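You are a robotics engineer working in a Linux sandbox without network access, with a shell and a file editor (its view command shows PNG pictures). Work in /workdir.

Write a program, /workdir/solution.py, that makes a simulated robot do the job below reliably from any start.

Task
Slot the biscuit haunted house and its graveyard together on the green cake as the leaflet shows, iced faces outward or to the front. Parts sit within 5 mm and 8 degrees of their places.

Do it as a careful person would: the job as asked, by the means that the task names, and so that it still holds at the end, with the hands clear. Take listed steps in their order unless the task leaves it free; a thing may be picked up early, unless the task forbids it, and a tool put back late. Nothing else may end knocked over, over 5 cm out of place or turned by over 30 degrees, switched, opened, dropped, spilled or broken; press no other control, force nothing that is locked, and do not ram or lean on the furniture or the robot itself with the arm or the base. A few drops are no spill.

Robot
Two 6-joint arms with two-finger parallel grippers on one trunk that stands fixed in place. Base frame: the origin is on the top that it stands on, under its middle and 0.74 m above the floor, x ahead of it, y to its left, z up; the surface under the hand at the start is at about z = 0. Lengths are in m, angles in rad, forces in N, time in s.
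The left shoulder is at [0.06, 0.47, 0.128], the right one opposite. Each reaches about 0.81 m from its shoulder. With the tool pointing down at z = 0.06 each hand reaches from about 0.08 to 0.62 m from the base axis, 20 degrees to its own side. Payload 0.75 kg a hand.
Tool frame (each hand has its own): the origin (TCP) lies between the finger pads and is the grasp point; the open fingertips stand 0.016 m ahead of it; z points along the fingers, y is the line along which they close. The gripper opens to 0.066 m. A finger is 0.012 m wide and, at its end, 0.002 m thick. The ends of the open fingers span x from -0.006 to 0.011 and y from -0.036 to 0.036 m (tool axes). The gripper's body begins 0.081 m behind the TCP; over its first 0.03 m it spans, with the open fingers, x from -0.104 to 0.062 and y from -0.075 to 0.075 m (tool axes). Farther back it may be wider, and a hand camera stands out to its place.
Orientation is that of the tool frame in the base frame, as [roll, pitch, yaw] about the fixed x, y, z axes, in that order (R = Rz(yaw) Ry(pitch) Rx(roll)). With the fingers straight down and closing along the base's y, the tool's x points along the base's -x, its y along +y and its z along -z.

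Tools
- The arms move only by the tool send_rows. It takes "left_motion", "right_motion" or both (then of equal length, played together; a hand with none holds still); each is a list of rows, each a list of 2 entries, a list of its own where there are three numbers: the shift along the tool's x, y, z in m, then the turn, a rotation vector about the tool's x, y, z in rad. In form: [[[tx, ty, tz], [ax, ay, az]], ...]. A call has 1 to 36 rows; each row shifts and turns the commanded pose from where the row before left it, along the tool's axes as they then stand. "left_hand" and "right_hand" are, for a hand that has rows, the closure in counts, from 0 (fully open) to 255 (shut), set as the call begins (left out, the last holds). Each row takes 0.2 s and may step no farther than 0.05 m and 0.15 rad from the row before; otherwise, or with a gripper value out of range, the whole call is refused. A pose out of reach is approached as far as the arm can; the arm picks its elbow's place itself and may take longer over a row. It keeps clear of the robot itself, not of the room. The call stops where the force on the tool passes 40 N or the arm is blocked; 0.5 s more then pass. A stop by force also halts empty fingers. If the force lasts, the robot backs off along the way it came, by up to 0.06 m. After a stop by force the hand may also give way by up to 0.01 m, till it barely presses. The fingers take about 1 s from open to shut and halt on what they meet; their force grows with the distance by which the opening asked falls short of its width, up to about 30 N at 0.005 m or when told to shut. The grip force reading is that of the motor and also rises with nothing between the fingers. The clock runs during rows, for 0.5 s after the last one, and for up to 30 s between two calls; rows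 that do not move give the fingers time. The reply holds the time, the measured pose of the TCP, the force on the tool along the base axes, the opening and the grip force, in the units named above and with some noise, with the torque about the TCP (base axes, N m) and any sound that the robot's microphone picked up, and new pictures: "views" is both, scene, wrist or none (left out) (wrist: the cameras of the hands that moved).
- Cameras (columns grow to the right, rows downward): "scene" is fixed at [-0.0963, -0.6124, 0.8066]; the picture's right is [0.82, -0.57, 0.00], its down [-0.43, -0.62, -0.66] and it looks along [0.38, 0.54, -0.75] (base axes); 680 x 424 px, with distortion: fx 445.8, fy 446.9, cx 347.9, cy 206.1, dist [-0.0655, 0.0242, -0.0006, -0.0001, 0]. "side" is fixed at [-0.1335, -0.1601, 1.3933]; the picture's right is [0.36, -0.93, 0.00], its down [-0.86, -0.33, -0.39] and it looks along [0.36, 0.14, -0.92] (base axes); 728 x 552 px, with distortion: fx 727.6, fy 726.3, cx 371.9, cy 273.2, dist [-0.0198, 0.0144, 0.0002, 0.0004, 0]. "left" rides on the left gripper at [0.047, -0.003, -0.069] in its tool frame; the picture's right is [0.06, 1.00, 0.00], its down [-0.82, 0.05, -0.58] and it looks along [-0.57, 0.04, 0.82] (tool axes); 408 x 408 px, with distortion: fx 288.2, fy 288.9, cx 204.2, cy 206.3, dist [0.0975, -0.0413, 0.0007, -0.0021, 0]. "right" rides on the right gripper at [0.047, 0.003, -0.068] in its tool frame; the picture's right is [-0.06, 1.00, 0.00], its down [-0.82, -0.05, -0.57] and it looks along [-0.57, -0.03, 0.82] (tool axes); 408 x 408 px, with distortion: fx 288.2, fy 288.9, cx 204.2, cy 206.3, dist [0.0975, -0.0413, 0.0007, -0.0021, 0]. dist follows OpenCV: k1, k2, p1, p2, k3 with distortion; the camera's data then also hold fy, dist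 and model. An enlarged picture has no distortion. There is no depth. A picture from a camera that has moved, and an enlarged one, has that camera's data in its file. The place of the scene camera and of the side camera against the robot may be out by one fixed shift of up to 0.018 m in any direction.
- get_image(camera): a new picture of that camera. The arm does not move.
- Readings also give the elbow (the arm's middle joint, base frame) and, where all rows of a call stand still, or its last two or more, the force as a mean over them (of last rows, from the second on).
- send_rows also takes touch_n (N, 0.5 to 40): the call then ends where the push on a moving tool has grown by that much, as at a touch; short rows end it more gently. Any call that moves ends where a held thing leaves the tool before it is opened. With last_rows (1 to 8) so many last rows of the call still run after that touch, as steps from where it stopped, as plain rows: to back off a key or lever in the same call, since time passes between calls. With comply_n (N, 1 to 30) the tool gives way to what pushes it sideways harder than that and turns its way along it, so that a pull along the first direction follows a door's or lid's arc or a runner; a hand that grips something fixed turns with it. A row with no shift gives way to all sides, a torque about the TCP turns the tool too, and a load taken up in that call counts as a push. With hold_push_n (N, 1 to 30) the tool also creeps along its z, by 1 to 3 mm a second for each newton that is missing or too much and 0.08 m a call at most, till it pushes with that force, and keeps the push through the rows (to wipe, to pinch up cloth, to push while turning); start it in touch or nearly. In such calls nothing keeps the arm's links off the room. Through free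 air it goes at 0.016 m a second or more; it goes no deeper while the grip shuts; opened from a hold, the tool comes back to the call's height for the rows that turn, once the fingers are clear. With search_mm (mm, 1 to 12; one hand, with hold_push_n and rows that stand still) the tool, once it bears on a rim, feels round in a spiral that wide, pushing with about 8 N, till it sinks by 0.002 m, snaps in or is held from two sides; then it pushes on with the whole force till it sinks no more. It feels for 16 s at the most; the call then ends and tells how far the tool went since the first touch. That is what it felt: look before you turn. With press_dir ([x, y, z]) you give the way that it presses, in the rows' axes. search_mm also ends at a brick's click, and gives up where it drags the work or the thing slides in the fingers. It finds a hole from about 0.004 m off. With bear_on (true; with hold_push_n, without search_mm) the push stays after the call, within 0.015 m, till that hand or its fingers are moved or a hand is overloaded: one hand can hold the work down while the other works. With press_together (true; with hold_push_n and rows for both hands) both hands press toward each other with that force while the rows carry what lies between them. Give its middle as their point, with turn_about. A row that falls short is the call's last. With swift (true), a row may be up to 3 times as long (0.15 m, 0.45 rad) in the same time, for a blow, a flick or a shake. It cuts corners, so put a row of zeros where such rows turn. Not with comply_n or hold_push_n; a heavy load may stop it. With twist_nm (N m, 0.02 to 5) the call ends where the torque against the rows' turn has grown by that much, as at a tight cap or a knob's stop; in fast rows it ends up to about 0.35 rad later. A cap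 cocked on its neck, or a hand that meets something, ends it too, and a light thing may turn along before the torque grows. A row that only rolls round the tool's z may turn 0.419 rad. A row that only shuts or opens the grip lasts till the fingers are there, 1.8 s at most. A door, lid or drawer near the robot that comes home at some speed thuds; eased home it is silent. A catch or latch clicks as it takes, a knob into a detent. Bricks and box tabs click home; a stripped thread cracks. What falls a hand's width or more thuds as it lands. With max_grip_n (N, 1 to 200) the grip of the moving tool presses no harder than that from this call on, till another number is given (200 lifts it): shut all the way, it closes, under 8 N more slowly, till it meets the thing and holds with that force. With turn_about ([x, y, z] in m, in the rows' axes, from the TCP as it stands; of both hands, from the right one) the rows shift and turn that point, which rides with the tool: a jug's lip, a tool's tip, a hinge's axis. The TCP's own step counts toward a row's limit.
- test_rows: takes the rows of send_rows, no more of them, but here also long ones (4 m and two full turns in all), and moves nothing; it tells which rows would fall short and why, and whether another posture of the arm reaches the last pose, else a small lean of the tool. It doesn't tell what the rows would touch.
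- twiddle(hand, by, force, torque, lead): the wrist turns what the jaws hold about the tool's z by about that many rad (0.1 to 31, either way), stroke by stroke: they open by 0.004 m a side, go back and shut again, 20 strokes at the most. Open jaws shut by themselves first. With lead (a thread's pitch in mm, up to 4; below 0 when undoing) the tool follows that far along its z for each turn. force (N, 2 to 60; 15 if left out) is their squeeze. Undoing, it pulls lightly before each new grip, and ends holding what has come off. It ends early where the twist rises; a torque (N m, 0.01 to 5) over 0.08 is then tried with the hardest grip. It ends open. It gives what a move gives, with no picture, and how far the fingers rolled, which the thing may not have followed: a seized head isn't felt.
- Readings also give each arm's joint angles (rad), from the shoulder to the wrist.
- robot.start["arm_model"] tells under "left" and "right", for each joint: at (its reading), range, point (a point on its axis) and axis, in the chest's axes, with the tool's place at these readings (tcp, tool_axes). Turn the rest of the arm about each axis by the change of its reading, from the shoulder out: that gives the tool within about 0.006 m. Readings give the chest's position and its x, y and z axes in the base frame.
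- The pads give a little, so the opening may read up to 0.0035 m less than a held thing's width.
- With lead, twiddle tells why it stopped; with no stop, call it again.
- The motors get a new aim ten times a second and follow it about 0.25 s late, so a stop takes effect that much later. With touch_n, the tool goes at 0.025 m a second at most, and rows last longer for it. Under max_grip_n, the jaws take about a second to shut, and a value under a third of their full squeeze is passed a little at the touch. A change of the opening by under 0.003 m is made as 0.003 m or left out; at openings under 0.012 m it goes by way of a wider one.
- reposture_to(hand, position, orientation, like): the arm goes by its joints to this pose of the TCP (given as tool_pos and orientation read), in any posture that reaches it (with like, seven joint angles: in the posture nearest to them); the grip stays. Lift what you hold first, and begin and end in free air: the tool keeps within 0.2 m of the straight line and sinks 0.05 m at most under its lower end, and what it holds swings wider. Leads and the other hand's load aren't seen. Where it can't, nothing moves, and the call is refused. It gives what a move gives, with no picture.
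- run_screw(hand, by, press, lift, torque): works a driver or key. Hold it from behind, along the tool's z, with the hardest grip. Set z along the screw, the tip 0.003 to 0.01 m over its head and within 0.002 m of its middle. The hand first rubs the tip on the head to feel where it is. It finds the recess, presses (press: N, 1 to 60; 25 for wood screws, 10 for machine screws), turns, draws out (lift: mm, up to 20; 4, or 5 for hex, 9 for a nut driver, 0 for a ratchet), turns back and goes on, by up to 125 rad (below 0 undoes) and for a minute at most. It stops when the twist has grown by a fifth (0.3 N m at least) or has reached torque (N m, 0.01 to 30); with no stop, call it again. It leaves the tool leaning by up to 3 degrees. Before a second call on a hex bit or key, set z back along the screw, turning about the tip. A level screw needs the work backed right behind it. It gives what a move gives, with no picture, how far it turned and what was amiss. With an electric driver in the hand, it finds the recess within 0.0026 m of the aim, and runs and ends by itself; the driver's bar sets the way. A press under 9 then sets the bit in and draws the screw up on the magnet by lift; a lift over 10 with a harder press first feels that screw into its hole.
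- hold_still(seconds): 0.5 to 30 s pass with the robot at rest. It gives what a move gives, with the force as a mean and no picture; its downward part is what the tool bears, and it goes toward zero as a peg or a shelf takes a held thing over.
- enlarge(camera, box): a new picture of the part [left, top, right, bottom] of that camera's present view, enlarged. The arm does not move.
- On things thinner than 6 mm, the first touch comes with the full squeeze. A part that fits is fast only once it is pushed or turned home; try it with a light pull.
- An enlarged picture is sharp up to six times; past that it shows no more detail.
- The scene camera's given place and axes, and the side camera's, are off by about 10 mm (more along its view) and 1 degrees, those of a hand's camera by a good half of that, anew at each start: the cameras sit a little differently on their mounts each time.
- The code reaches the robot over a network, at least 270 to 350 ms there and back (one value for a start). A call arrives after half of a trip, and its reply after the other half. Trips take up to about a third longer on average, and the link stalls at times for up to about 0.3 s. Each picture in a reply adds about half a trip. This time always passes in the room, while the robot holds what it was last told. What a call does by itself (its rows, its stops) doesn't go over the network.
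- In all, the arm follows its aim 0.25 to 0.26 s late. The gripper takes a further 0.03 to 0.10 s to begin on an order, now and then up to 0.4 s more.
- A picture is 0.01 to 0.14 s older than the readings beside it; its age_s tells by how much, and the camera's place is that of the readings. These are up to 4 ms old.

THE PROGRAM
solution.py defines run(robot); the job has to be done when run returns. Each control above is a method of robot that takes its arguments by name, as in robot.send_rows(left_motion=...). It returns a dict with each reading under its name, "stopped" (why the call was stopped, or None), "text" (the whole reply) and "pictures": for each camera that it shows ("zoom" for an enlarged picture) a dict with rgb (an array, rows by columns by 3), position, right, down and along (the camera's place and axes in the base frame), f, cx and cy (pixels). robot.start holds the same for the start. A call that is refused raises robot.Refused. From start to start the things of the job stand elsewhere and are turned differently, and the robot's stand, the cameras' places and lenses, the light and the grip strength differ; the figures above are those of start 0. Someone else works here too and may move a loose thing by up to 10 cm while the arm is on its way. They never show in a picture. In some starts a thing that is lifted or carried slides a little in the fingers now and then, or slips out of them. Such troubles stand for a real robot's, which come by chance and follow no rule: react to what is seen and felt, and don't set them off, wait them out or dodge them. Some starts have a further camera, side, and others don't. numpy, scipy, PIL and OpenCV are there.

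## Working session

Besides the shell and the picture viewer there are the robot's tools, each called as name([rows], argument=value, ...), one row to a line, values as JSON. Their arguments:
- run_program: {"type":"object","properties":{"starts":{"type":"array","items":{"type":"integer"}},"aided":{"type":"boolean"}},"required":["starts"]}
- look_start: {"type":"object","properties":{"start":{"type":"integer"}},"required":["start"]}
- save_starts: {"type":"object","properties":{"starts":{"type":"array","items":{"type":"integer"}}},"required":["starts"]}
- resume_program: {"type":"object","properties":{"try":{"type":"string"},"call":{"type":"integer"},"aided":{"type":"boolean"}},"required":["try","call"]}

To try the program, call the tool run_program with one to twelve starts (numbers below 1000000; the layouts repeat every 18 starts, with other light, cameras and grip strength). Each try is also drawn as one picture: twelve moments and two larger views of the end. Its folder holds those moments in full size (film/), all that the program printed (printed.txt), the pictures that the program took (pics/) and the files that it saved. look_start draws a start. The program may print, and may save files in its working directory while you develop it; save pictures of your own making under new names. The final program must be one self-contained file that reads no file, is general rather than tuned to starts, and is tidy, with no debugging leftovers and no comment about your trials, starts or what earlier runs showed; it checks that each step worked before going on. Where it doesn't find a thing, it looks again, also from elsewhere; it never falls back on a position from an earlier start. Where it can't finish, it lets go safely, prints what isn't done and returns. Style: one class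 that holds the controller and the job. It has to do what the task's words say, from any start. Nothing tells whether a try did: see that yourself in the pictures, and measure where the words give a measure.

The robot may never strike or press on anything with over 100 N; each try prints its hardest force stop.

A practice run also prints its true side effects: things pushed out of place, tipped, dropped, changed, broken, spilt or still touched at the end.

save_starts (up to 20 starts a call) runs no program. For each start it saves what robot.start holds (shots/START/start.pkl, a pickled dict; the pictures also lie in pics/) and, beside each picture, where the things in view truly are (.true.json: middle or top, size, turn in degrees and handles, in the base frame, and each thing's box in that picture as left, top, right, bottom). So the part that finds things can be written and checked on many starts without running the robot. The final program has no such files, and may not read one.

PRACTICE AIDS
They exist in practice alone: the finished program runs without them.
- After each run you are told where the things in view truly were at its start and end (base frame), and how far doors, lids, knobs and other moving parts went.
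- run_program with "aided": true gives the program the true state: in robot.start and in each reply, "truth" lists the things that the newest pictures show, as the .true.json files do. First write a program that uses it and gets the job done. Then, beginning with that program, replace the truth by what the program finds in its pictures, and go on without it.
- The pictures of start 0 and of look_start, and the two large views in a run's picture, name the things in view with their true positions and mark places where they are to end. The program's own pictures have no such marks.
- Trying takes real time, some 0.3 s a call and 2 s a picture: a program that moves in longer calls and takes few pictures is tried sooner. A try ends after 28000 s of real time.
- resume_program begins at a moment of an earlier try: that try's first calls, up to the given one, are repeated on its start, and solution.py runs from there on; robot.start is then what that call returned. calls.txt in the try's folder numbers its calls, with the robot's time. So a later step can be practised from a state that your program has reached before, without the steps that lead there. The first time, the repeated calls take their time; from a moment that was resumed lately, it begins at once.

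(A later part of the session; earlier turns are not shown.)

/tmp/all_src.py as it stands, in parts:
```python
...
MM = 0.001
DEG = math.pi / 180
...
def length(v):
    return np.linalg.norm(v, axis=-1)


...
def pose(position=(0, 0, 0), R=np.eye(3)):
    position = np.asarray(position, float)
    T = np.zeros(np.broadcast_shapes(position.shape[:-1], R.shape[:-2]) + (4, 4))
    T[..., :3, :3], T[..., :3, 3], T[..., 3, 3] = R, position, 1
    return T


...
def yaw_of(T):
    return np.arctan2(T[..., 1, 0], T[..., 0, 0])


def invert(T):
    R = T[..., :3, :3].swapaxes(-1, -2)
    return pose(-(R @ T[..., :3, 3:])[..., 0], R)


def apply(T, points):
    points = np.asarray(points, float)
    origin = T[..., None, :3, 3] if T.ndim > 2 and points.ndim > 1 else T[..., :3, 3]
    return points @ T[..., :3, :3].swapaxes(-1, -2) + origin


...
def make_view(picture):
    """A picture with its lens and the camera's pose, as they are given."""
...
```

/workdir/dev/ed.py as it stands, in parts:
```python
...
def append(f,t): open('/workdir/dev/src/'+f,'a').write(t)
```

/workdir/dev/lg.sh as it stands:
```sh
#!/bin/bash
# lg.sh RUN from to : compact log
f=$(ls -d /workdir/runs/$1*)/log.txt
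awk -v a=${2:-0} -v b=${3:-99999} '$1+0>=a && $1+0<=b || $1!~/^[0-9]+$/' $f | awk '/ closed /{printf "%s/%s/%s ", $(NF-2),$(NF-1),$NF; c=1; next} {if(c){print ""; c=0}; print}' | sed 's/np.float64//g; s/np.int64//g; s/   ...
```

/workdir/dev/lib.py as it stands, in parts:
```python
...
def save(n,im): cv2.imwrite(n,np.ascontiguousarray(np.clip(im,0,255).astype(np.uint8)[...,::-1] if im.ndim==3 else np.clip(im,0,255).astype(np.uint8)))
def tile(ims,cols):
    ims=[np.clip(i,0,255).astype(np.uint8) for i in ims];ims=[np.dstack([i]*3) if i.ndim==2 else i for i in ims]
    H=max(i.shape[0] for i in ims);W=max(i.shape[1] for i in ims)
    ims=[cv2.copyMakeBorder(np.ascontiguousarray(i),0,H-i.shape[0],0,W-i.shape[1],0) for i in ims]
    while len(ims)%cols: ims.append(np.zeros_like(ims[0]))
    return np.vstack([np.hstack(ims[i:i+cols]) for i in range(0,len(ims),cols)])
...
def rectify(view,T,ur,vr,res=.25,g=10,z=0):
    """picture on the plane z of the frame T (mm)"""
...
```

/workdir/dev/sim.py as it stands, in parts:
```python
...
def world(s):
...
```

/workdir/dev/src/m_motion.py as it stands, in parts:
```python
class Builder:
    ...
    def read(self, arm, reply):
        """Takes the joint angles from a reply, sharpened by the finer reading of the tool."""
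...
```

```bash
cd /workdir/dev; cat lg2.sh; grep -n "ghost" ../runs/058_start124/log.txt | head -3; awk '/===== ghost/{f=1} /===== fence/{f=0} f' ../runs/058_start124/log.txt | cut -c1-170 | sed 's/np.float64//g'; for s in 126 128 129 123 133 124; do echo "== $s"; grep -h "closed\|missed\|phase\|=====" ../runs/058_start$s/log.txt | awk '$2=="====="{printf "\n%s: ",$3;next} $2=="phase"{printf "p%s ",$3;next} $2=="missed"{printf "m%s ",$3;next} {printf "%s/%s/%s ",$(NF-2),$(NF-1),$NF}' | awk 'NF>5'; done
```

```text
#!/bin/bash
./lg.sh $1 $2 $3 | grep -v "vantage\|^ \[\|travel" | cut -c1-150 | awk '/missed/{printf "m%s ", $3; next}{print}'
718:856 ===== ghost
719:856 plan ghost 13.01 left  [-10.57  47.72   0.  ] [ 0.76 -0.65  0.  ]
723:861 fit ghost [np.float64(0.84)] 82 [ 0.16  0.14 -0.18  0.29  0.19 -0.14]
856 ===== ghost
856 plan ghost 13.01 left  [-10.57  47.72   0.  ] [ 0.76 -0.65  0.  ]
857 phase 21.6
857 travel left [[253, 266, 168], [230, 450, 98], [210, 462, 80]]
861 rack left 0.75 95 [ 0.58 -0.49  0.    0.    0.   10.05]
861 fit ghost [(0.84)] 82 [ 0.16  0.14 -0.18  0.29  0.19 -0.14]
862 barred left [ 0.67 -0.25  2.66 -0.58  1.37 -0.52] row 4, 5, 6 (row 4: the arm would meet the robot's body; short by 0.01 m and 0.0 r
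863 barred left [ 0.64 -0.23  2.64 -0.57  1.38 -0.54] row 4, 5, 6 (row 4: the arm would meet the robot's body; short by 0.007 m and 0.0 
864 barred left [ 0.62 -0.21  2.62 -0.56  1.38 -0.56] row 4, 5, 6 (row 4: the arm would meet the robot's body; short by 0.005 m and 0.0 
865 barred left [ 0.59 -0.15  2.62 -0.55  1.35 -0.55] row 5, 6 (row 5: the arm would meet the robot's body; short by 0.01 m and 0.0 rad;
866 lean 8.0 3.725
866 settled left 0 [ -0.93   0.59   0.09  12.93 -14.62 -11.68]
867 settled left 0 [-0.82  0.2  -0.33 -0.18 -9.63  0.02]
870 closed ghost 10.5 6.5 3.9
872 TEXT ['stopped in row 8 (left hand): the held thing left the tool; the commanded pose is now the measured one']
872 stop left stopped in row 8 (left hand): the held thing left the tool;  [(5.7, 0.1), (65.60000000000001, 0.1)]
872 TROUBLE ghost it has slipped out of the fingers
872 travel left [[350, 360, 260]]
874 travel right [[350, -360, 260]]
== 126
roof: p21.8 p21.8 p21.8 p21.5 10.4/5.9/3.7 
split: p22.2 p21.5 10.4/5.9/3.9 p21.8 p21.5 10.4/5.6/3.8 
pointed: p21.5 10.4/5.9/3.1 p21.1 p21.1 p21.1 p21.1 p21.5 10.4/5.9/2.4 
gravestone: p21.1 p21.5 10.4/5.9/3.6 p21.5 10.4/5.6/3.5 
gravestone: p21.1 p21.1 p21.1 p21.5 10.4/5.9/3.8 
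fence: p21.1 p21.1 p21.1 p21.1 p21.5 10.4/5.9/4.1 
== 128
side: p22.0 p21.7 p21.7 p21.3 10.3/5.7/4.4 
roof: p21.3 10.3/6.1/3.8 p21.7 p21.7 p22.0 p22.0 p21.7 10.6/5.7/2.6 
roof: p20.9 p20.9 p20.9 p22.0 p22.0 10.6/6.1/2.3 11.0/6.5/1.2 10.6/6.1/2.1 
fence: p22.0 p21.7 p21.7 p20.9 p21.3 10.3/5.7/5.0 
== 129
side: p21.9 p21.9 p21.9 p21.6 10.5/6.2/2.5 
bat: p21.6 10.5/6.7/3.9 p21.3 10.5/5.7/1.9 10.8/5.9/0.8 11.1/6.2/0.5 11.1/6.5/0.1 10.5/5.7/1.7 
roof: p21.3 10.5/5.9/2.7 p21.6 10.5/6.2/1.6 11.1/6.5/0.9 10.5/6.2/2.2 
roof: p21.9 p21.6 10.5/6.2/2.1 11.1/6.5/0.9 10.5/6.2/1.6 11.1/6.7/0.8 10.8/6.2/1.5 11.1/6.7/0.6 10.8/6.5/1.3 p22.4 10.5/5.9/2.8 
gravestone: p21.9 p21.9 p21.6 10.8/6.2/1.3 11.1/6.7/1.0 10.8/6.2/1.7 
gravestone: p14.3 10.3/5.7/1.4 10.8/5.7/1.0 10.8/5.9/0.9 10.8/6.2/0.0 11.1/6.2/0.5 11.1/6.5/0.1 10.5/5.7/1.5 p15.7 p15.1 p15.4 10.3/6.5/0.1 10.5/5.4/1.0 10.3/5.1/0.7 11.1/6.2/0.2 11.1/6.2/0.0 11.1/6.5/0.1 10.5/6.7/0.0 p15.7 p15.4 10.5/5.1/1.1 11.1/6.5/0.0 10.5/5.1/0.5 11.1/6.5/0.0 10.5/6.7/0.0 10.8/5.4/0.1 10.5/5.1/0.6 p15.1 p15.4 10.5/5.1/0.3 11.1/6.5/0.0 10.5/5.4/1.1 11.1/6.5/0.0 10.5/5.4/1.0 10.5/6.5/0.1 10.5/5.4/0.4 p15.4 10.5/5.1/0.6 11.1/6.5/0.0 10.5/6.7/0.1 10.8/5.4/0.4 10.5/5.4/1.0 10.5/6.5/0.1 10.5/5.4/0.2 p15.4 10.5/5.1/0.4 11.1/6.2/0.0 10.3/5.1/0.7 11.1/6.2/0.1 11.1/6.5/0.0 10.5/5.4/0.9 10.3/5.1/1.1 p15.1 p15.1 p15.4 10.3/5.1/1.4 11.1/6.2/0.0 11.1/6.2/0.1 10.3/5.1/0.5 11.1/6.2/0.1 11.1/6.5/0.1 10.5/5.4/1.2 p15.4 10.3/5.1/1.4 11.1/6.2/0.1 11.1/6.5/0.0 10.5/6.7/0.0 10.8/5.7/0.2 10.5/5.4/0.4 10.5/5.1/1.0 p15.1 p15.4 10.5/5.4/0.6 10.3/5.1/1.9 
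ghost: p21.3 10.3/5.7/3.1 p21.6 10.8/5.9/1.3 11.1/6.2/0.5 11.1/6.5/0.0 10.5/5.7/2.0 p21.1 p21.3 10.3/5.7/3.1 
fence: p21.1 p21.1 p21.1 p21.1 p21.1 10.8/6.5/1.4 10.5/5.9/2.9 
== 123
plain: p21.3 10.3/5.7/3.7 p21.7 p21.3 10.3/6.8/0.0 11.0/6.1/0.1 11.0/6.1/0.4 11.0/6.1/0.6 11.0/6.5/0.5 10.3/5.7/2.4 
side: p22.0 p21.7 p21.7 p21.3 10.3/5.7/3.6 
roof: p21.7 p21.3 10.3/6.1/2.3 11.0/6.5/1.0 10.6/6.1/2.8 p21.3 10.3/5.7/3.8 
split: p22.0 p21.7 p21.7 p21.3 10.3/6.1/3.9 
pointed: p22.0 p21.7 p21.7 p22.0 p21.7 10.6/6.5/3.1 
gravestone: p22.0 p21.7 p21.7 p21.3 10.3/6.1/2.9 
ghost: p21.3 10.3/5.7/3.5 p21.3 10.3/5.7/2.2 p21.3 10.3/5.7/3.7 
== 133
side: p21.1 p21.1 p21.1 p21.1 p21.1 11.2/6.7/0.7 10.9/6.1/2.4 
side: p21.1 p21.4 m10.2 11.2/6.7/0.7 10.9/6.1/1.7 m10.2 11.2/6.7/1.2 10.6/6.1/3.0 
bat: p21.8 p21.4 m10.2 11.5/7.0/0.2 10.9/6.4/1.8 10.6/5.8/2.8 
roof: p21.1 p21.8 p21.8 p21.8 p21.1 m10.2 11.5/7.0/0.6 10.9/6.4/1.5 m10.2 11.5/7.0/0.6 10.9/6.4/1.2 m10.2 11.2/6.7/0.4 10.9/6.1/2.0 p21.8 p21.1 p21.4 m10.2 11.2/6.7/0.4 10.6/5.8/2.5 
roof: p21.4 m10.2 11.2/6.7/0.7 10.9/6.1/2.0 m10.2 11.2/6.7/0.4 10.6/6.1/2.6 
split: p21.8 p21.8 p21.4 10.6/6.1/3.5 p21.4 m10.2 11.2/6.7/0.2 10.6/5.8/1.5 10.9/6.1/1.5 10.9/6.1/0.2 11.2/6.1/0.3 11.2/6.4/0.1 m10.2 11.2/6.7/0.1 p21.8 p21.1 p21.4 m10.2 11.2/6.7/0.0 10.6/5.8/2.0 
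pointed: p22.1 p21.1 p21.4 m10.2 11.5/7.0/1.1 10.9/6.4/1.7 p21.4 m10.2 11.2/6.7/0.3 10.6/6.1/2.2 
gravestone: p15.7 p15.4 m10.2 11.2/7.0/0.8 10.9/6.4/1.9 p21.4 10.6/5.8/2.9 p21.1 p21.4 m10.2 11.5/6.7/0.1 10.9/5.8/0.5 10.9/6.1/1.0 10.9/6.1/0.4 11.2/6.4/0.7 m10.2 11.2/6.7/0.1 10.6/5.8/2.1 p21.8 p21.4 m10.2 11.2/6.7/0.5 10.6/5.8/1.9 
gravestone: p21.4 m10.2 11.2/7.0/0.7 10.9/6.1/1.4 m10.2 11.2/6.7/0.5 10.6/6.1/2.8 
gravestone: p21.1 p21.1 p21.1 p21.1 p21.4 m10.2 11.5/7.0/0.1 10.9/6.4/1.0 m10.2 11.2/7.0/1.1 10.9/6.4/1.4 m10.2 11.2/7.0/0.6 10.9/6.4/1.1 m10.2 11.2/6.7/0.8 p21.8 p21.8 p21.4 m10.2 11.2/7.0/1.2 10.9/6.4/0.8 m10.2 11.2/7.0/0.7 10.9/6.4/1.5 m10.2 11.2/6.7/1.0 10.9/6.1/1.9 
pumpkin: p44.2 4/26.9/2.7 p44.2 4/30.1/2.0 6/27.5/4.0 
fence: p21.8 p21.4 10.6/6.1/3.2 p21.1 p21.4 m10.2 11.2/6.7/0.3 10.6/5.8/1.5 10.9/6.1/0.8 10.9/6.1/0.5 m10.2 11.2/6.4/0.3 m10.2 11.5/6.7/0.1 10.9/6.1/1.1 p21.4 m10.2 11.2/6.7/0.1 10.6/5.8/2.0 
fence: p21.1 p21.4 m10.2 11.2/7.0/0.6 10.9/6.4/1.4 m10.2 11.2/6.7/0.2 10.6/6.1/2.4 
== 124
roof: p21.9 p21.6 10.5/6.2/2.3 11.1/6.5/1.3 10.5/6.2/2.5 p21.1 p21.3 10.3/5.7/3.4 
pumpkin: p44.0 4/26.5/3.8 p44.0 4/30.0/2.2 6/26.5/3.9 
fence: p21.1 p21.1 p21.1 p21.3 10.3/5.9/3.8 
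```

```bash
cd /workdir/dev; awk '$1>=862 && $1<=873' ../runs/058_start124/read.txt | cut -c1-150; echo; awk '/===== gravestone/{n++} n==3' ../runs/058_start129/log.txt | grep -v "missed\|travel\|vantage\|^ \[\|barred" | cut -c1-130 | sed 's/np.float64//g' | head -40; grep -h "lean" ../runs/05[78]*/log.txt | awk '$3>0{printf "%s ",$3}'; ls ../runs/058_start124/ ../runs/058_start124/film
```

```text
867 l 7 - 21.6/0.1 65.6/0.1 -0.562 -0.082 2.606 0.548 1.314 0.538 [6.8, 3.5, -0.6]
868 l 1 214 10.5/0.0 65.6/0.1 -0.557 -0.084 2.606 0.55 1.312 0.541 [2.3, 4.4, -0.5]
869 l 1 231 6.5/3.9 65.6/0.1 -0.557 -0.084 2.606 0.55 1.312 0.541 [2.5, 1.0, 0.2]
870 l 2 - 6.5/3.9 65.6/0.1 -0.557 -0.084 2.606 0.55 1.312 0.541 [2.3, 1.0, 0.4]
872 l 10 - 5.7/0.1 65.6/0.1 -0.555 -0.154 2.588 0.543 1.393 0.595 [0.6, 1.0, 0.8]

1152 ===== gravestone
1152 plan gravestone 1.221 left  [-2.45 50.09  0.  ] [ 0.05 -1.    0.  ]
1153 phase 21.1
1155 phase 21.1
1157 phase 21.3
1161 rack left 0.69 131 [ 0.16 -0.06  0.    0.    0.   -6.12]
1161 fit gravestone [(0.79)] 36 [-0.34  0.01  0.29 -0.4   0.52  0.12]
1162 lean 0.0 7.317
1163 settled left 1 [ 1.46  1.82 -1.37  4.91  8.19  4.14]
1166 settled left 2 [ 0.29  0.07 -0.3   4.97 -2.37  6.5 ]
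1169 closed gravestone 10.3 5.9 2.6
1172 lifted 5.9 3.0
1181 true up right 0.93 113 [ 0.45  0.42 -0.77  1.03  0.16  0.89]
1181 true up right 0.9 172 [-0.16  0.11 -0.51  0.47  0.23 -0.25]
1181 fit gravestone [(0.78)] 135 [-1.05 -0.16 -0.38 -0.51 -0.17  0.58]
1181 grip 2.6 [-0.14 -0.51  0.58]
1183 settled left 1 [ 0.72  0.7   0.72 -0.43 -0.23  2.46]
1186 true up right 0.9 162 [ 0.07 -0.03 -0.22  1.24  0.37 -0.53]
1186 fit gravestone [(0.87)] 76 [ 0.17  0.14 -0.32 -0.22  0.47  0.21]
1186 grip 3.1 [-0.   -0.73  0.8 ]
1188 settled left 2 [-0.08  0.43  0.11  2.78  0.12  5.64]
1190 true up right 0.88 152 [-0.02  0.01 -0.23  1.16  0.62 -0.66]
1190 fit gravestone [(0.89)] 60 [-0.19  0.13  0.35 -0.18  0.15  0.25]
1190 grip 2.8 [ 0.13 -0.91  1.05]
1190 found [ -0.91  10.88  -0.23  -1.58  -3.84 -13.95]
1191 settled left 0 [-0.09 -0.55 -0.1  -1.64  2.1   0.04]
1192 true up right 0.91 152 [ 0.04  0.02 -0.26  1.05  0.4  -0.55]
1192 fit gravestone [(0.82)] 51 [-0.05  0.1  -0.16 -0.2   0.46  0.17]
1192 grip 2.9 [ 0.23 -1.1   1.22]
1192 found [-0.27  1.69 -0.17  5.25 -4.95 -8.14]
1195 true up right 0.88 155 [ 0.06  0.03 -0.21  1.18  0.62 -0.71]
1195 fit gravestone [(0.97)] 61 [-0.11  0.02 -0.16 -0.08  0.35  0.2 ]
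1195 PLACED gravestone 0.966 [-0.11  0.02 -0.16 -0.08  0.35  0.2 ]
1195 ===== pumpkin
1195 plan pumpkin 3.027 right  [ 0.35 25.18  0.95] [ 0.12 -0.94  0.32]
1196 phase 44.0
1200 fit pumpkin [(0.74), (0.74)] 68 [ 0.38  0.71 -0.43 -0.48  0.01  0.35]
1201 lean 0.0 40.0
1201 settled right 0 [ 2.32 -0.58 -0.71 -2.11 -4.33  8.41]
1204 settled right 1 [ 0.21  0.08  0.99  0.26 -2.11  0.9 ]
10.0 ['the ['the ['the ['the 2.0 2.0 6.0 12.0 8.0 10.0 ../runs/058_start124/:
calls.txt
film
film.png
keep.pkl
log.txt
pics
printed.txt
read.txt
solution.py

../runs/058_start124/film:
00_0s.png
01_65s.png
02_138s.png
03_208s.png
04_318s.png
05_510s.png
06_776s.png
07_1022s.png
08_1267s.png
09_1487s.png
10_1833s.png
11_2263s.png
```

```bash
cd /workdir/dev; awk '/===== gravestone/{n++} n==2' ../runs/058_start129/log.txt | grep -v "missed\|travel\|vantage\|^ \[\|barred\|phase" | cut -c1-130 | sed 's/np.float64//g' | head -26;  for r in 057_start105 057_start111 058_start123 058_start124 058_start128 058_start129 058_start133; do awk -v r=$r '$2=="plan"{p=$0} $2=="lean" && $3>0 {f=1; printf "%s lean %s room %s | %s | ", r,$3,$4,p} f&&$2=="closed"{printf "%s/%s/%s ",$(NF-2),$(NF-1),$NF} f&&($2=="lifted"||$2=="TROUBLE"){print $2,$3,$4;f=0}' ../runs/$r/log.txt | cut -c1-210; done
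```

```text
793 ===== gravestone
793 choose [[11.1, 7.2], [0.8, 4.0]]
793 plan gravestone 6.743 left  [-4.61 53.24  0.  ] [ 0.29 -0.96  0.  ]
797 rack left 0.79 159 [-0.23 -0.06  0.    0.    0.    8.5 ]
797 fit gravestone [(0.9)] 61 [ 0.67  0.31 -0.12  0.54  0.25 -0.24]
803 lean 10.0 3.671
803 settled left 0 [  0.46  -0.12  -0.48 -12.64  11.5   -6.67]
804 settled left 0 [ 0.3   0.88  0.2  -4.3   4.82 -2.75]
806 settled left 1 [ 0.12  0.09  0.48 -0.46 -0.19 -3.3 ]
808 TEXT ['stopped in row 1 (left hand): the held thing left the tool; the commanded pose is now the measured one']
808 stop left stopped in row 1 (left hand): the held thing left the tool;  [(6.5, 0.1), (65.9, 0.0)]
810 closed gravestone 10.3 5.7 1.4
814 closed gravestone 10.8 5.7 1.0
818 closed gravestone 10.8 5.9 0.9
822 closed gravestone 10.8 6.2 0.0
826 closed gravestone 11.1 6.2 0.5
830 closed gravestone 11.1 6.5 0.1
834 closed gravestone 10.5 5.7 1.5
834 TROUBLE gravestone the fingers did not close on it
836 choose [[11.1, 9.2], [0.8, 4.6]]
836 plan gravestone 8.233 left  [-3.93 53.18  0.  ] [ 0.3  -0.95  0.  ]
843 rack left 0.62 161 [-0.13 -0.05  0.    0.    0.   -0.98]
843 fit gravestone [(0.31), (0.84)] 39 [ 0.02 -0.03  0.09 -6.98  0.34 -0.02]
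844 lean 0.0 5.922
845 settled left 1 [ -0.55  -1.67   1.46 -18.54  -0.41  -3.36]
847 settled left 1 [-0.04 -0.47  0.11  4.89  0.29  4.58]
057_start105 lean 10.0 room 4.24 | 146 plan gravestone 6.737 left  [ 0.26 54.12  0.  ] [-0.24 -0.97  0.  ] | 10.6/6.4/4.2 lifted 5.9 2.3
057_start111 lean 2.0 room 4.641 | 177 plan gravestone 2.025 left  [-1.55 43.63  0.  ] [ 0.26 -0.97  0.  ] | TROUBLE gravestone the
057_start111 lean 2.0 room 3.744 | 790 plan gravestone 1.668 left  [ 1.8 46.8  0. ] [ 0.27 -0.96  0.  ] | TROUBLE gravestone the
057_start111 lean 6.0 room 0.984 | 993 plan gravestone 6.928 left  [-2.58 52.91  0.  ] [ 0.26 -0.97  0.  ] | TROUBLE gravestone the
058_start123 lean 12.0 room 4.381 | 716 plan gravestone 8.179 left  [ 3.2  53.35  0.  ] [-0.24 -0.97  0.  ] | 10.3/6.5/4.3 lifted 6.1 3.1
058_start124 lean 8.0 room 3.725 | 856 plan ghost 13.01 left  [-10.57  47.72   0.  ] [ 0.76 -0.65  0.  ] | 10.5/6.5/3.9 TROUBLE ghost it
058_start129 lean 10.0 room 3.671 | 793 plan gravestone 6.743 left  [-4.61 53.24  0.  ] [ 0.29 -0.96  0.  ] | 10.3/5.7/1.4 10.8/5.7/1.0 10.8/5.9/0.9 10.8/6.2/0.0 11.1/6.2/0.5 11.1/6.5/0.1 10.5/5.7/1.5 TROUBLE g
```

View /workdir/runs/058_start124/film.png

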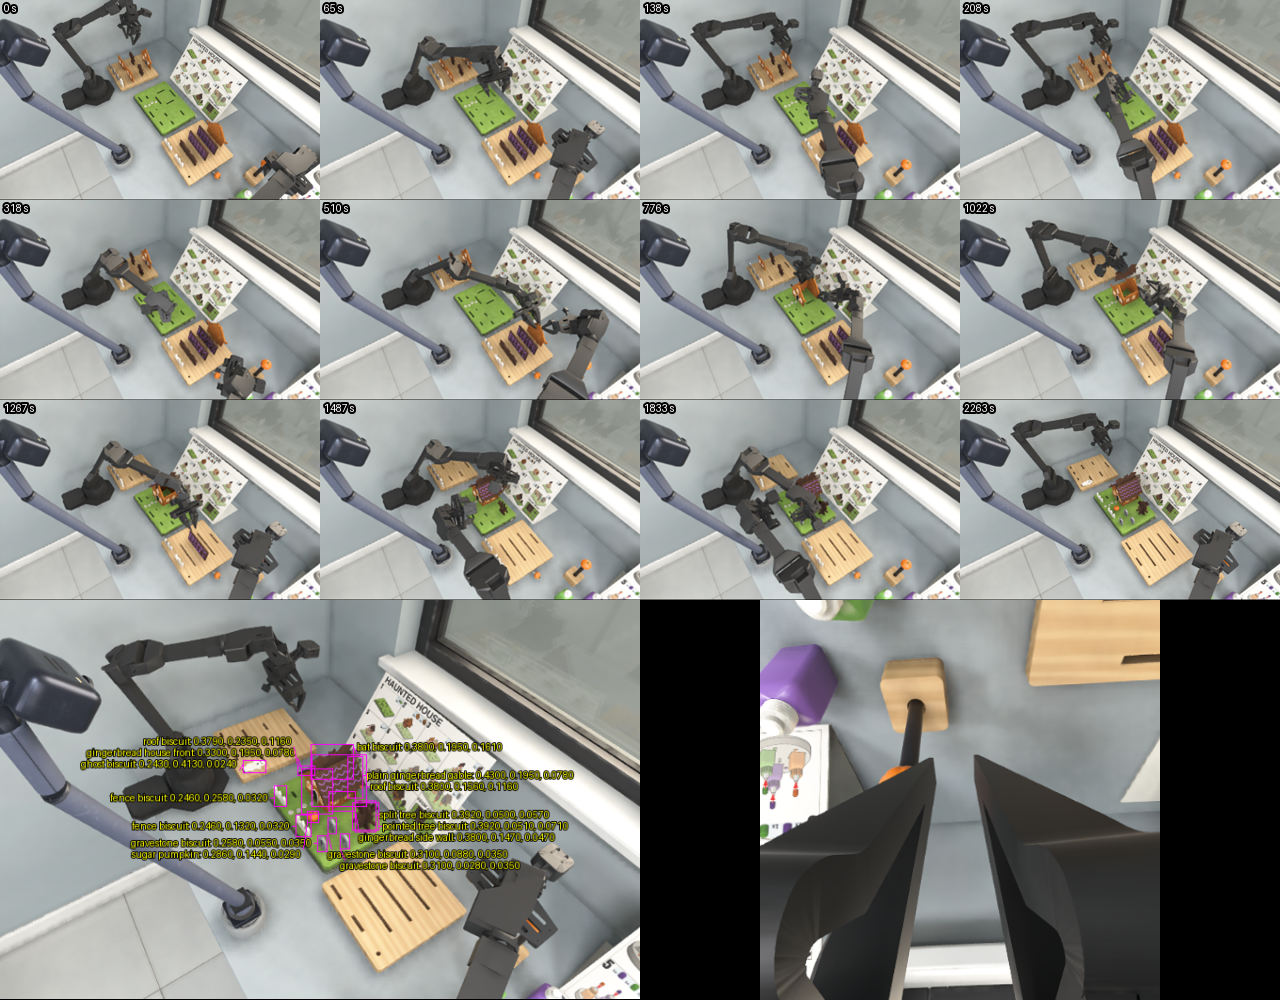

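```bash
cd /workdir/dev; cat > t38.py <<'E'
import glob,numpy as np
for fn in sorted(glob.glob('../runs/058_start*/read.txt')):
    L=[l.split() for l in open(fn)];out=[];last=-99;solo=[]
    for i,w in enumerate(L[1:-1],1):
        if w[3]=='-': continue
        h=0 if w[1]=='l' else 1; ask=66*(1-int(w[3])/255)
        if 5.5<ask<7.4:
            p=L[i-1];n=L[i+1]
            if float(p[5-h].split('/')[0])<8:
                out.append(('| ' if i-last>12 else '')+f"g{p[5-h]} {p[4+h].split('/')[0]}>{n[4+h]} g{n[5-h].split('/')[1]},");last=i
            else: solo.append((float(p[4+h].split('/')[0]),*map(float,n[4+h].split('/'))))
    print(fn[-12:-9],*out);s=np.array(solo)
    print('   solo',*[f"{k}:{(s[:,0]==k).sum()}x {np.median(s[s[:,0]==k,1]):.1f}/{np.median(s[s[:,0]==k,2]):.1f}" for k in np.unique(s[:,0])])
E
python t38.py; grep -h "errors" ../runs/058*/log.txt | cut -c1-120 | awk 'NR%4==3'
```

```text
123 | g5.7/4.1 10.3>6.8/0.0 g3.5, g5.7/3.9 11.0>6.1/0.1 g3.8, g5.7/4.0 11.0>6.1/0.4 g3.4, g5.7/3.4 11.0>6.1/0.6 g3.6, g5.7/3.9 11.0>6.5/0.5 g2.8, g5.7/3.9 10.3>5.7/2.4 g2.8, | g6.1/1.9 10.3>5.7/3.8 g1.5, | g5.7/3.6 10.3>5.7/2.2 g2.9, | g6.1/2.9 10.3>5.7/3.7 g2.4,
   solo 10.3:13x 6.1/3.6 10.6:3x 6.1/2.8 11.0:1x 6.5/1.0
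124 | g5.9/2.2 10.3>5.7/3.4 g1.7,
   solo 10.3:5x 5.7/3.8 10.5:8x 6.2/2.8 10.8:3x 6.2/2.5 11.1:1x 6.5/1.3
126 | g5.9/3.8 10.4>5.6/3.8 g3.2, | g5.9/3.2 10.4>5.9/2.4 g3.1, | g5.9/3.3 10.4>5.6/3.5 g2.8,
   solo 10.4:14x 5.9/3.7 10.7:1x 5.9/2.2
128 | g6.1/3.4 10.6>5.7/2.6 g3.0,
   solo 10.3:12x 5.7/3.8 10.6:4x 6.1/2.2 11.0:1x 6.5/1.2
129 | g6.7/4.1 10.5>5.7/2.2 g2.9, g6.2/3.0 10.8>5.9/0.8 g2.8, g6.2/3.1 11.1>6.2/0.5 g2.6, g6.5/3.5 11.1>6.5/0.6 g3.2, g6.7/4.3 10.5>5.7/1.8 g1.8, | g5.9/2.7 10.5>6.2/1.6 g1.9, g5.9/2.9 11.1>6.5/0.9 g3.1, g5.9/3.4 10.5>6.2/2.2 g2.3, | g5.7/2.8 10.8>5.9/1.3 g3.0, g5.7/3.0 11.1>6.2/0.5 g3.1, g5.7/3.0 11.1>6.5/0.0 g3.0, g5.7/3.0 10.5>5.7/2.0 g2.5, | g5.9/2.6 10.3>5.7/3.1 g2.7,
   solo 10.3:15x 5.7/1.4 10.5:33x 5.4/1.0 10.8:12x 6.2/1.1 11.1:23x 6.5/0.1
133 | g6.1/2.2 11.2>6.7/0.4 g2.1, g6.1/2.2 10.6>5.8/2.5 g1.0, | g6.1/3.1 11.2>6.7/0.2 g2.7, g6.1/3.4 10.6>5.8/1.5 g3.2, g6.1/3.3 10.9>6.1/1.5 g3.0, g6.1/3.5 10.9>6.1/0.2 g3.6, g6.1/3.6 11.2>6.1/0.3 g3.3, g6.1/3.1 11.2>6.4/0.1 g3.7, g6.1/3.7 11.2>6.7/0.1 g3.2, | g6.1/3.5 11.2>6.7/0.0 g3.4, g6.1/3.1 10.6>5.8/2.0 g3.0, | g6.4/1.3 11.2>6.7/0.3 g1.4, g6.4/1.4 10.6>6.1/2.2 g0.4, | g6.4/1.5 10.6>5.8/2.9 g0.9, | g5.8/3.1 11.5>6.7/0.1 g2.9, g5.8/3.5 10.9>5.8/0.5 g2.7, g5.8/3.0 10.9>6.1/1.0 g2.9, g5.8/2.7 10.9>6.1/0.4 g2.7, g5.8/3.7 11.2>6.4/0.7 g3.2, g5.8/3.4 11.2>6.7/0.1 g2.8, g5.8/2.6 10.6>5.8/2.1 g3.1, | g6.1/1.9 11.2>6.7/0.5 g2.4, g6.1/2.3 10.6>5.8/1.9 g1.9, | g6.1/2.9 11.2>6.7/0.3 g3.1, g6.1/3.5 10.6>5.8/1.5 g2.6, g6.1/3.0 10.9>6.1/0.8 g2.6, g6.1/2.7 10.9>6.1/0.5 g2.9, g6.1/2.5 11.2>6.4/0.3 g3.2, g6.1/3.4 11.5>6.7/0.1 g3.2, g6.1/3.0 10.9>6.1/1.1 g3.0, | g6.1/3.5 11.2>6.7/0.1 g2.8, g6.1/3.2 10.6>5.8/2.0 g2.2,
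   solo 10.6:9x 6.1/2.8 10.9:18x 6.4/1.6 11.2:18x 6.7/0.7 11.5:5x 7.0/0.6
116 errors [  5.24  -8.59   7.57 -14.79   9.44  15.09   4.42  -0.89   5.07  -0.41   5.64   3.87   0.02   1.05  -0.56  -2
119 errors [ 19.99   4.    -7.47 -37.56  51.94  -8.93   2.87  -1.22   5.05  -9.18   3.45   2.06   0.44   0.79  -0.69  -2
108 errors [-15.41   2.62  -4.63  35.77  26.13  -7.02   0.9    3.15   4.72  -6.57  -4.52  -3.19  -0.2   -1.49  -0.52   3
119 errors [-28.67  -0.36   0.01  71.62   6.18 -32.85  -1.95  -4.64 -15.2    0.84  -2.42  -1.75  -0.51  -0.33  -0.62   5
111 errors [ 21.57  -3.4   -6.45 -84.08 -16.06  46.88   1.48   2.11  -1.97  15.09  -1.46  -0.69   0.26   1.1   -0.24  -2
120 errors [-10.24   1.23  -2.32  39.45   5.66 -38.02  -6.22   5.68  -4.33   6.99  -2.12  -1.47   0.01  -0.08  -0.25   1
```

```bash
cd /workdir/dev; cp -r src /tmp/src_058; cat > t39.py <<'E'
from sim import *
for s in range(18):
    b=world(s);T=b.racks['left'];P=np.array([p.pose[:3,3] for p in b.parts if p.rack=='left'][5:])
    c=apply(invert(b.cake)@T,np.array([(22,-120,0),(22,120,0),(-242,-120,0),(-242,120,0)])*MM)[:,:2]*1e3
    print(s,(length((P-b.left.shoulder)[:,:2])*1e3).round(),round(yaw_of(T)/DEG),c.round().astype(int).tolist())
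ims=[]
for s in (2,3,15):
    b=world(s);st=b.robot.start
    for c in ('side','scene'):
        v=make_view(st['pictures'][c]);ims.append(rectify(v,b.cake,(-330,330),(-100,560),1.3,50,-15))
save('/tmp/a.png',tile(ims[::2]+ims[1::2],3))
E
python t39.py
```

```text
0 [156. 176. 212. 261.] -1 [[68, 190], [72, 430], [-196, 194], [-192, 434]]
1 [164. 157. 174. 210.] -8 [[72, 147], [105, 384], [-190, 184], [-156, 421]]
2 [211. 167. 137. 132.] -5 [[89, 202], [110, 441], [-174, 225], [-153, 464]]
3 [147. 132. 145. 181.] -14 [[43, 165], [101, 398], [-213, 229], [-155, 462]]
4 [160. 177. 212. 258.] 0 [[82, 150], [82, 390], [-182, 150], [-182, 390]]
5 [183. 202. 236. 281.] 4 [[130, 192], [114, 431], [-133, 173], [-150, 413]]
6 [145. 161. 196. 244.] 1 [[73, 139], [69, 379], [-191, 134], [-195, 374]]
7 [141. 169. 212. 265.] 6 [[97, 187], [72, 425], [-165, 159], [-191, 398]]
8 [202. 172. 162. 175.] -3 [[75, 151], [88, 390], [-188, 164], [-176, 404]]
9 [173. 183. 211. 254.] -2 [[69, 184], [77, 424], [-195, 194], [-186, 433]]
10 [140. 170. 215. 268.] 9 [[149, 225], [111, 462], [-112, 183], [-149, 420]]
11 [158. 170. 202. 247.] 2 [[112, 157], [103, 397], [-152, 148], [-161, 388]]
12 [146. 139. 157. 196.] -6 [[36, 171], [61, 409], [-227, 198], [-202, 437]]
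13 [189. 164. 160. 180.] 7 [[83, 210], [53, 448], [-179, 178], [-209, 416]]
14 [165. 145. 150. 179.] 1 [[128, 190], [124, 430], [-136, 186], [-140, 426]]
15 [158. 131. 131. 159.] 3 [[51, 168], [38, 407], [-213, 154], [-226, 393]]
16 [204. 169. 153. 161.] -2 [[70, 164], [79, 404], [-194, 173], [-185, 413]]
17 [186. 206. 240. 285.] 3 [[177, 189], [165, 428], [-86, 175], [-99, 414]]
```

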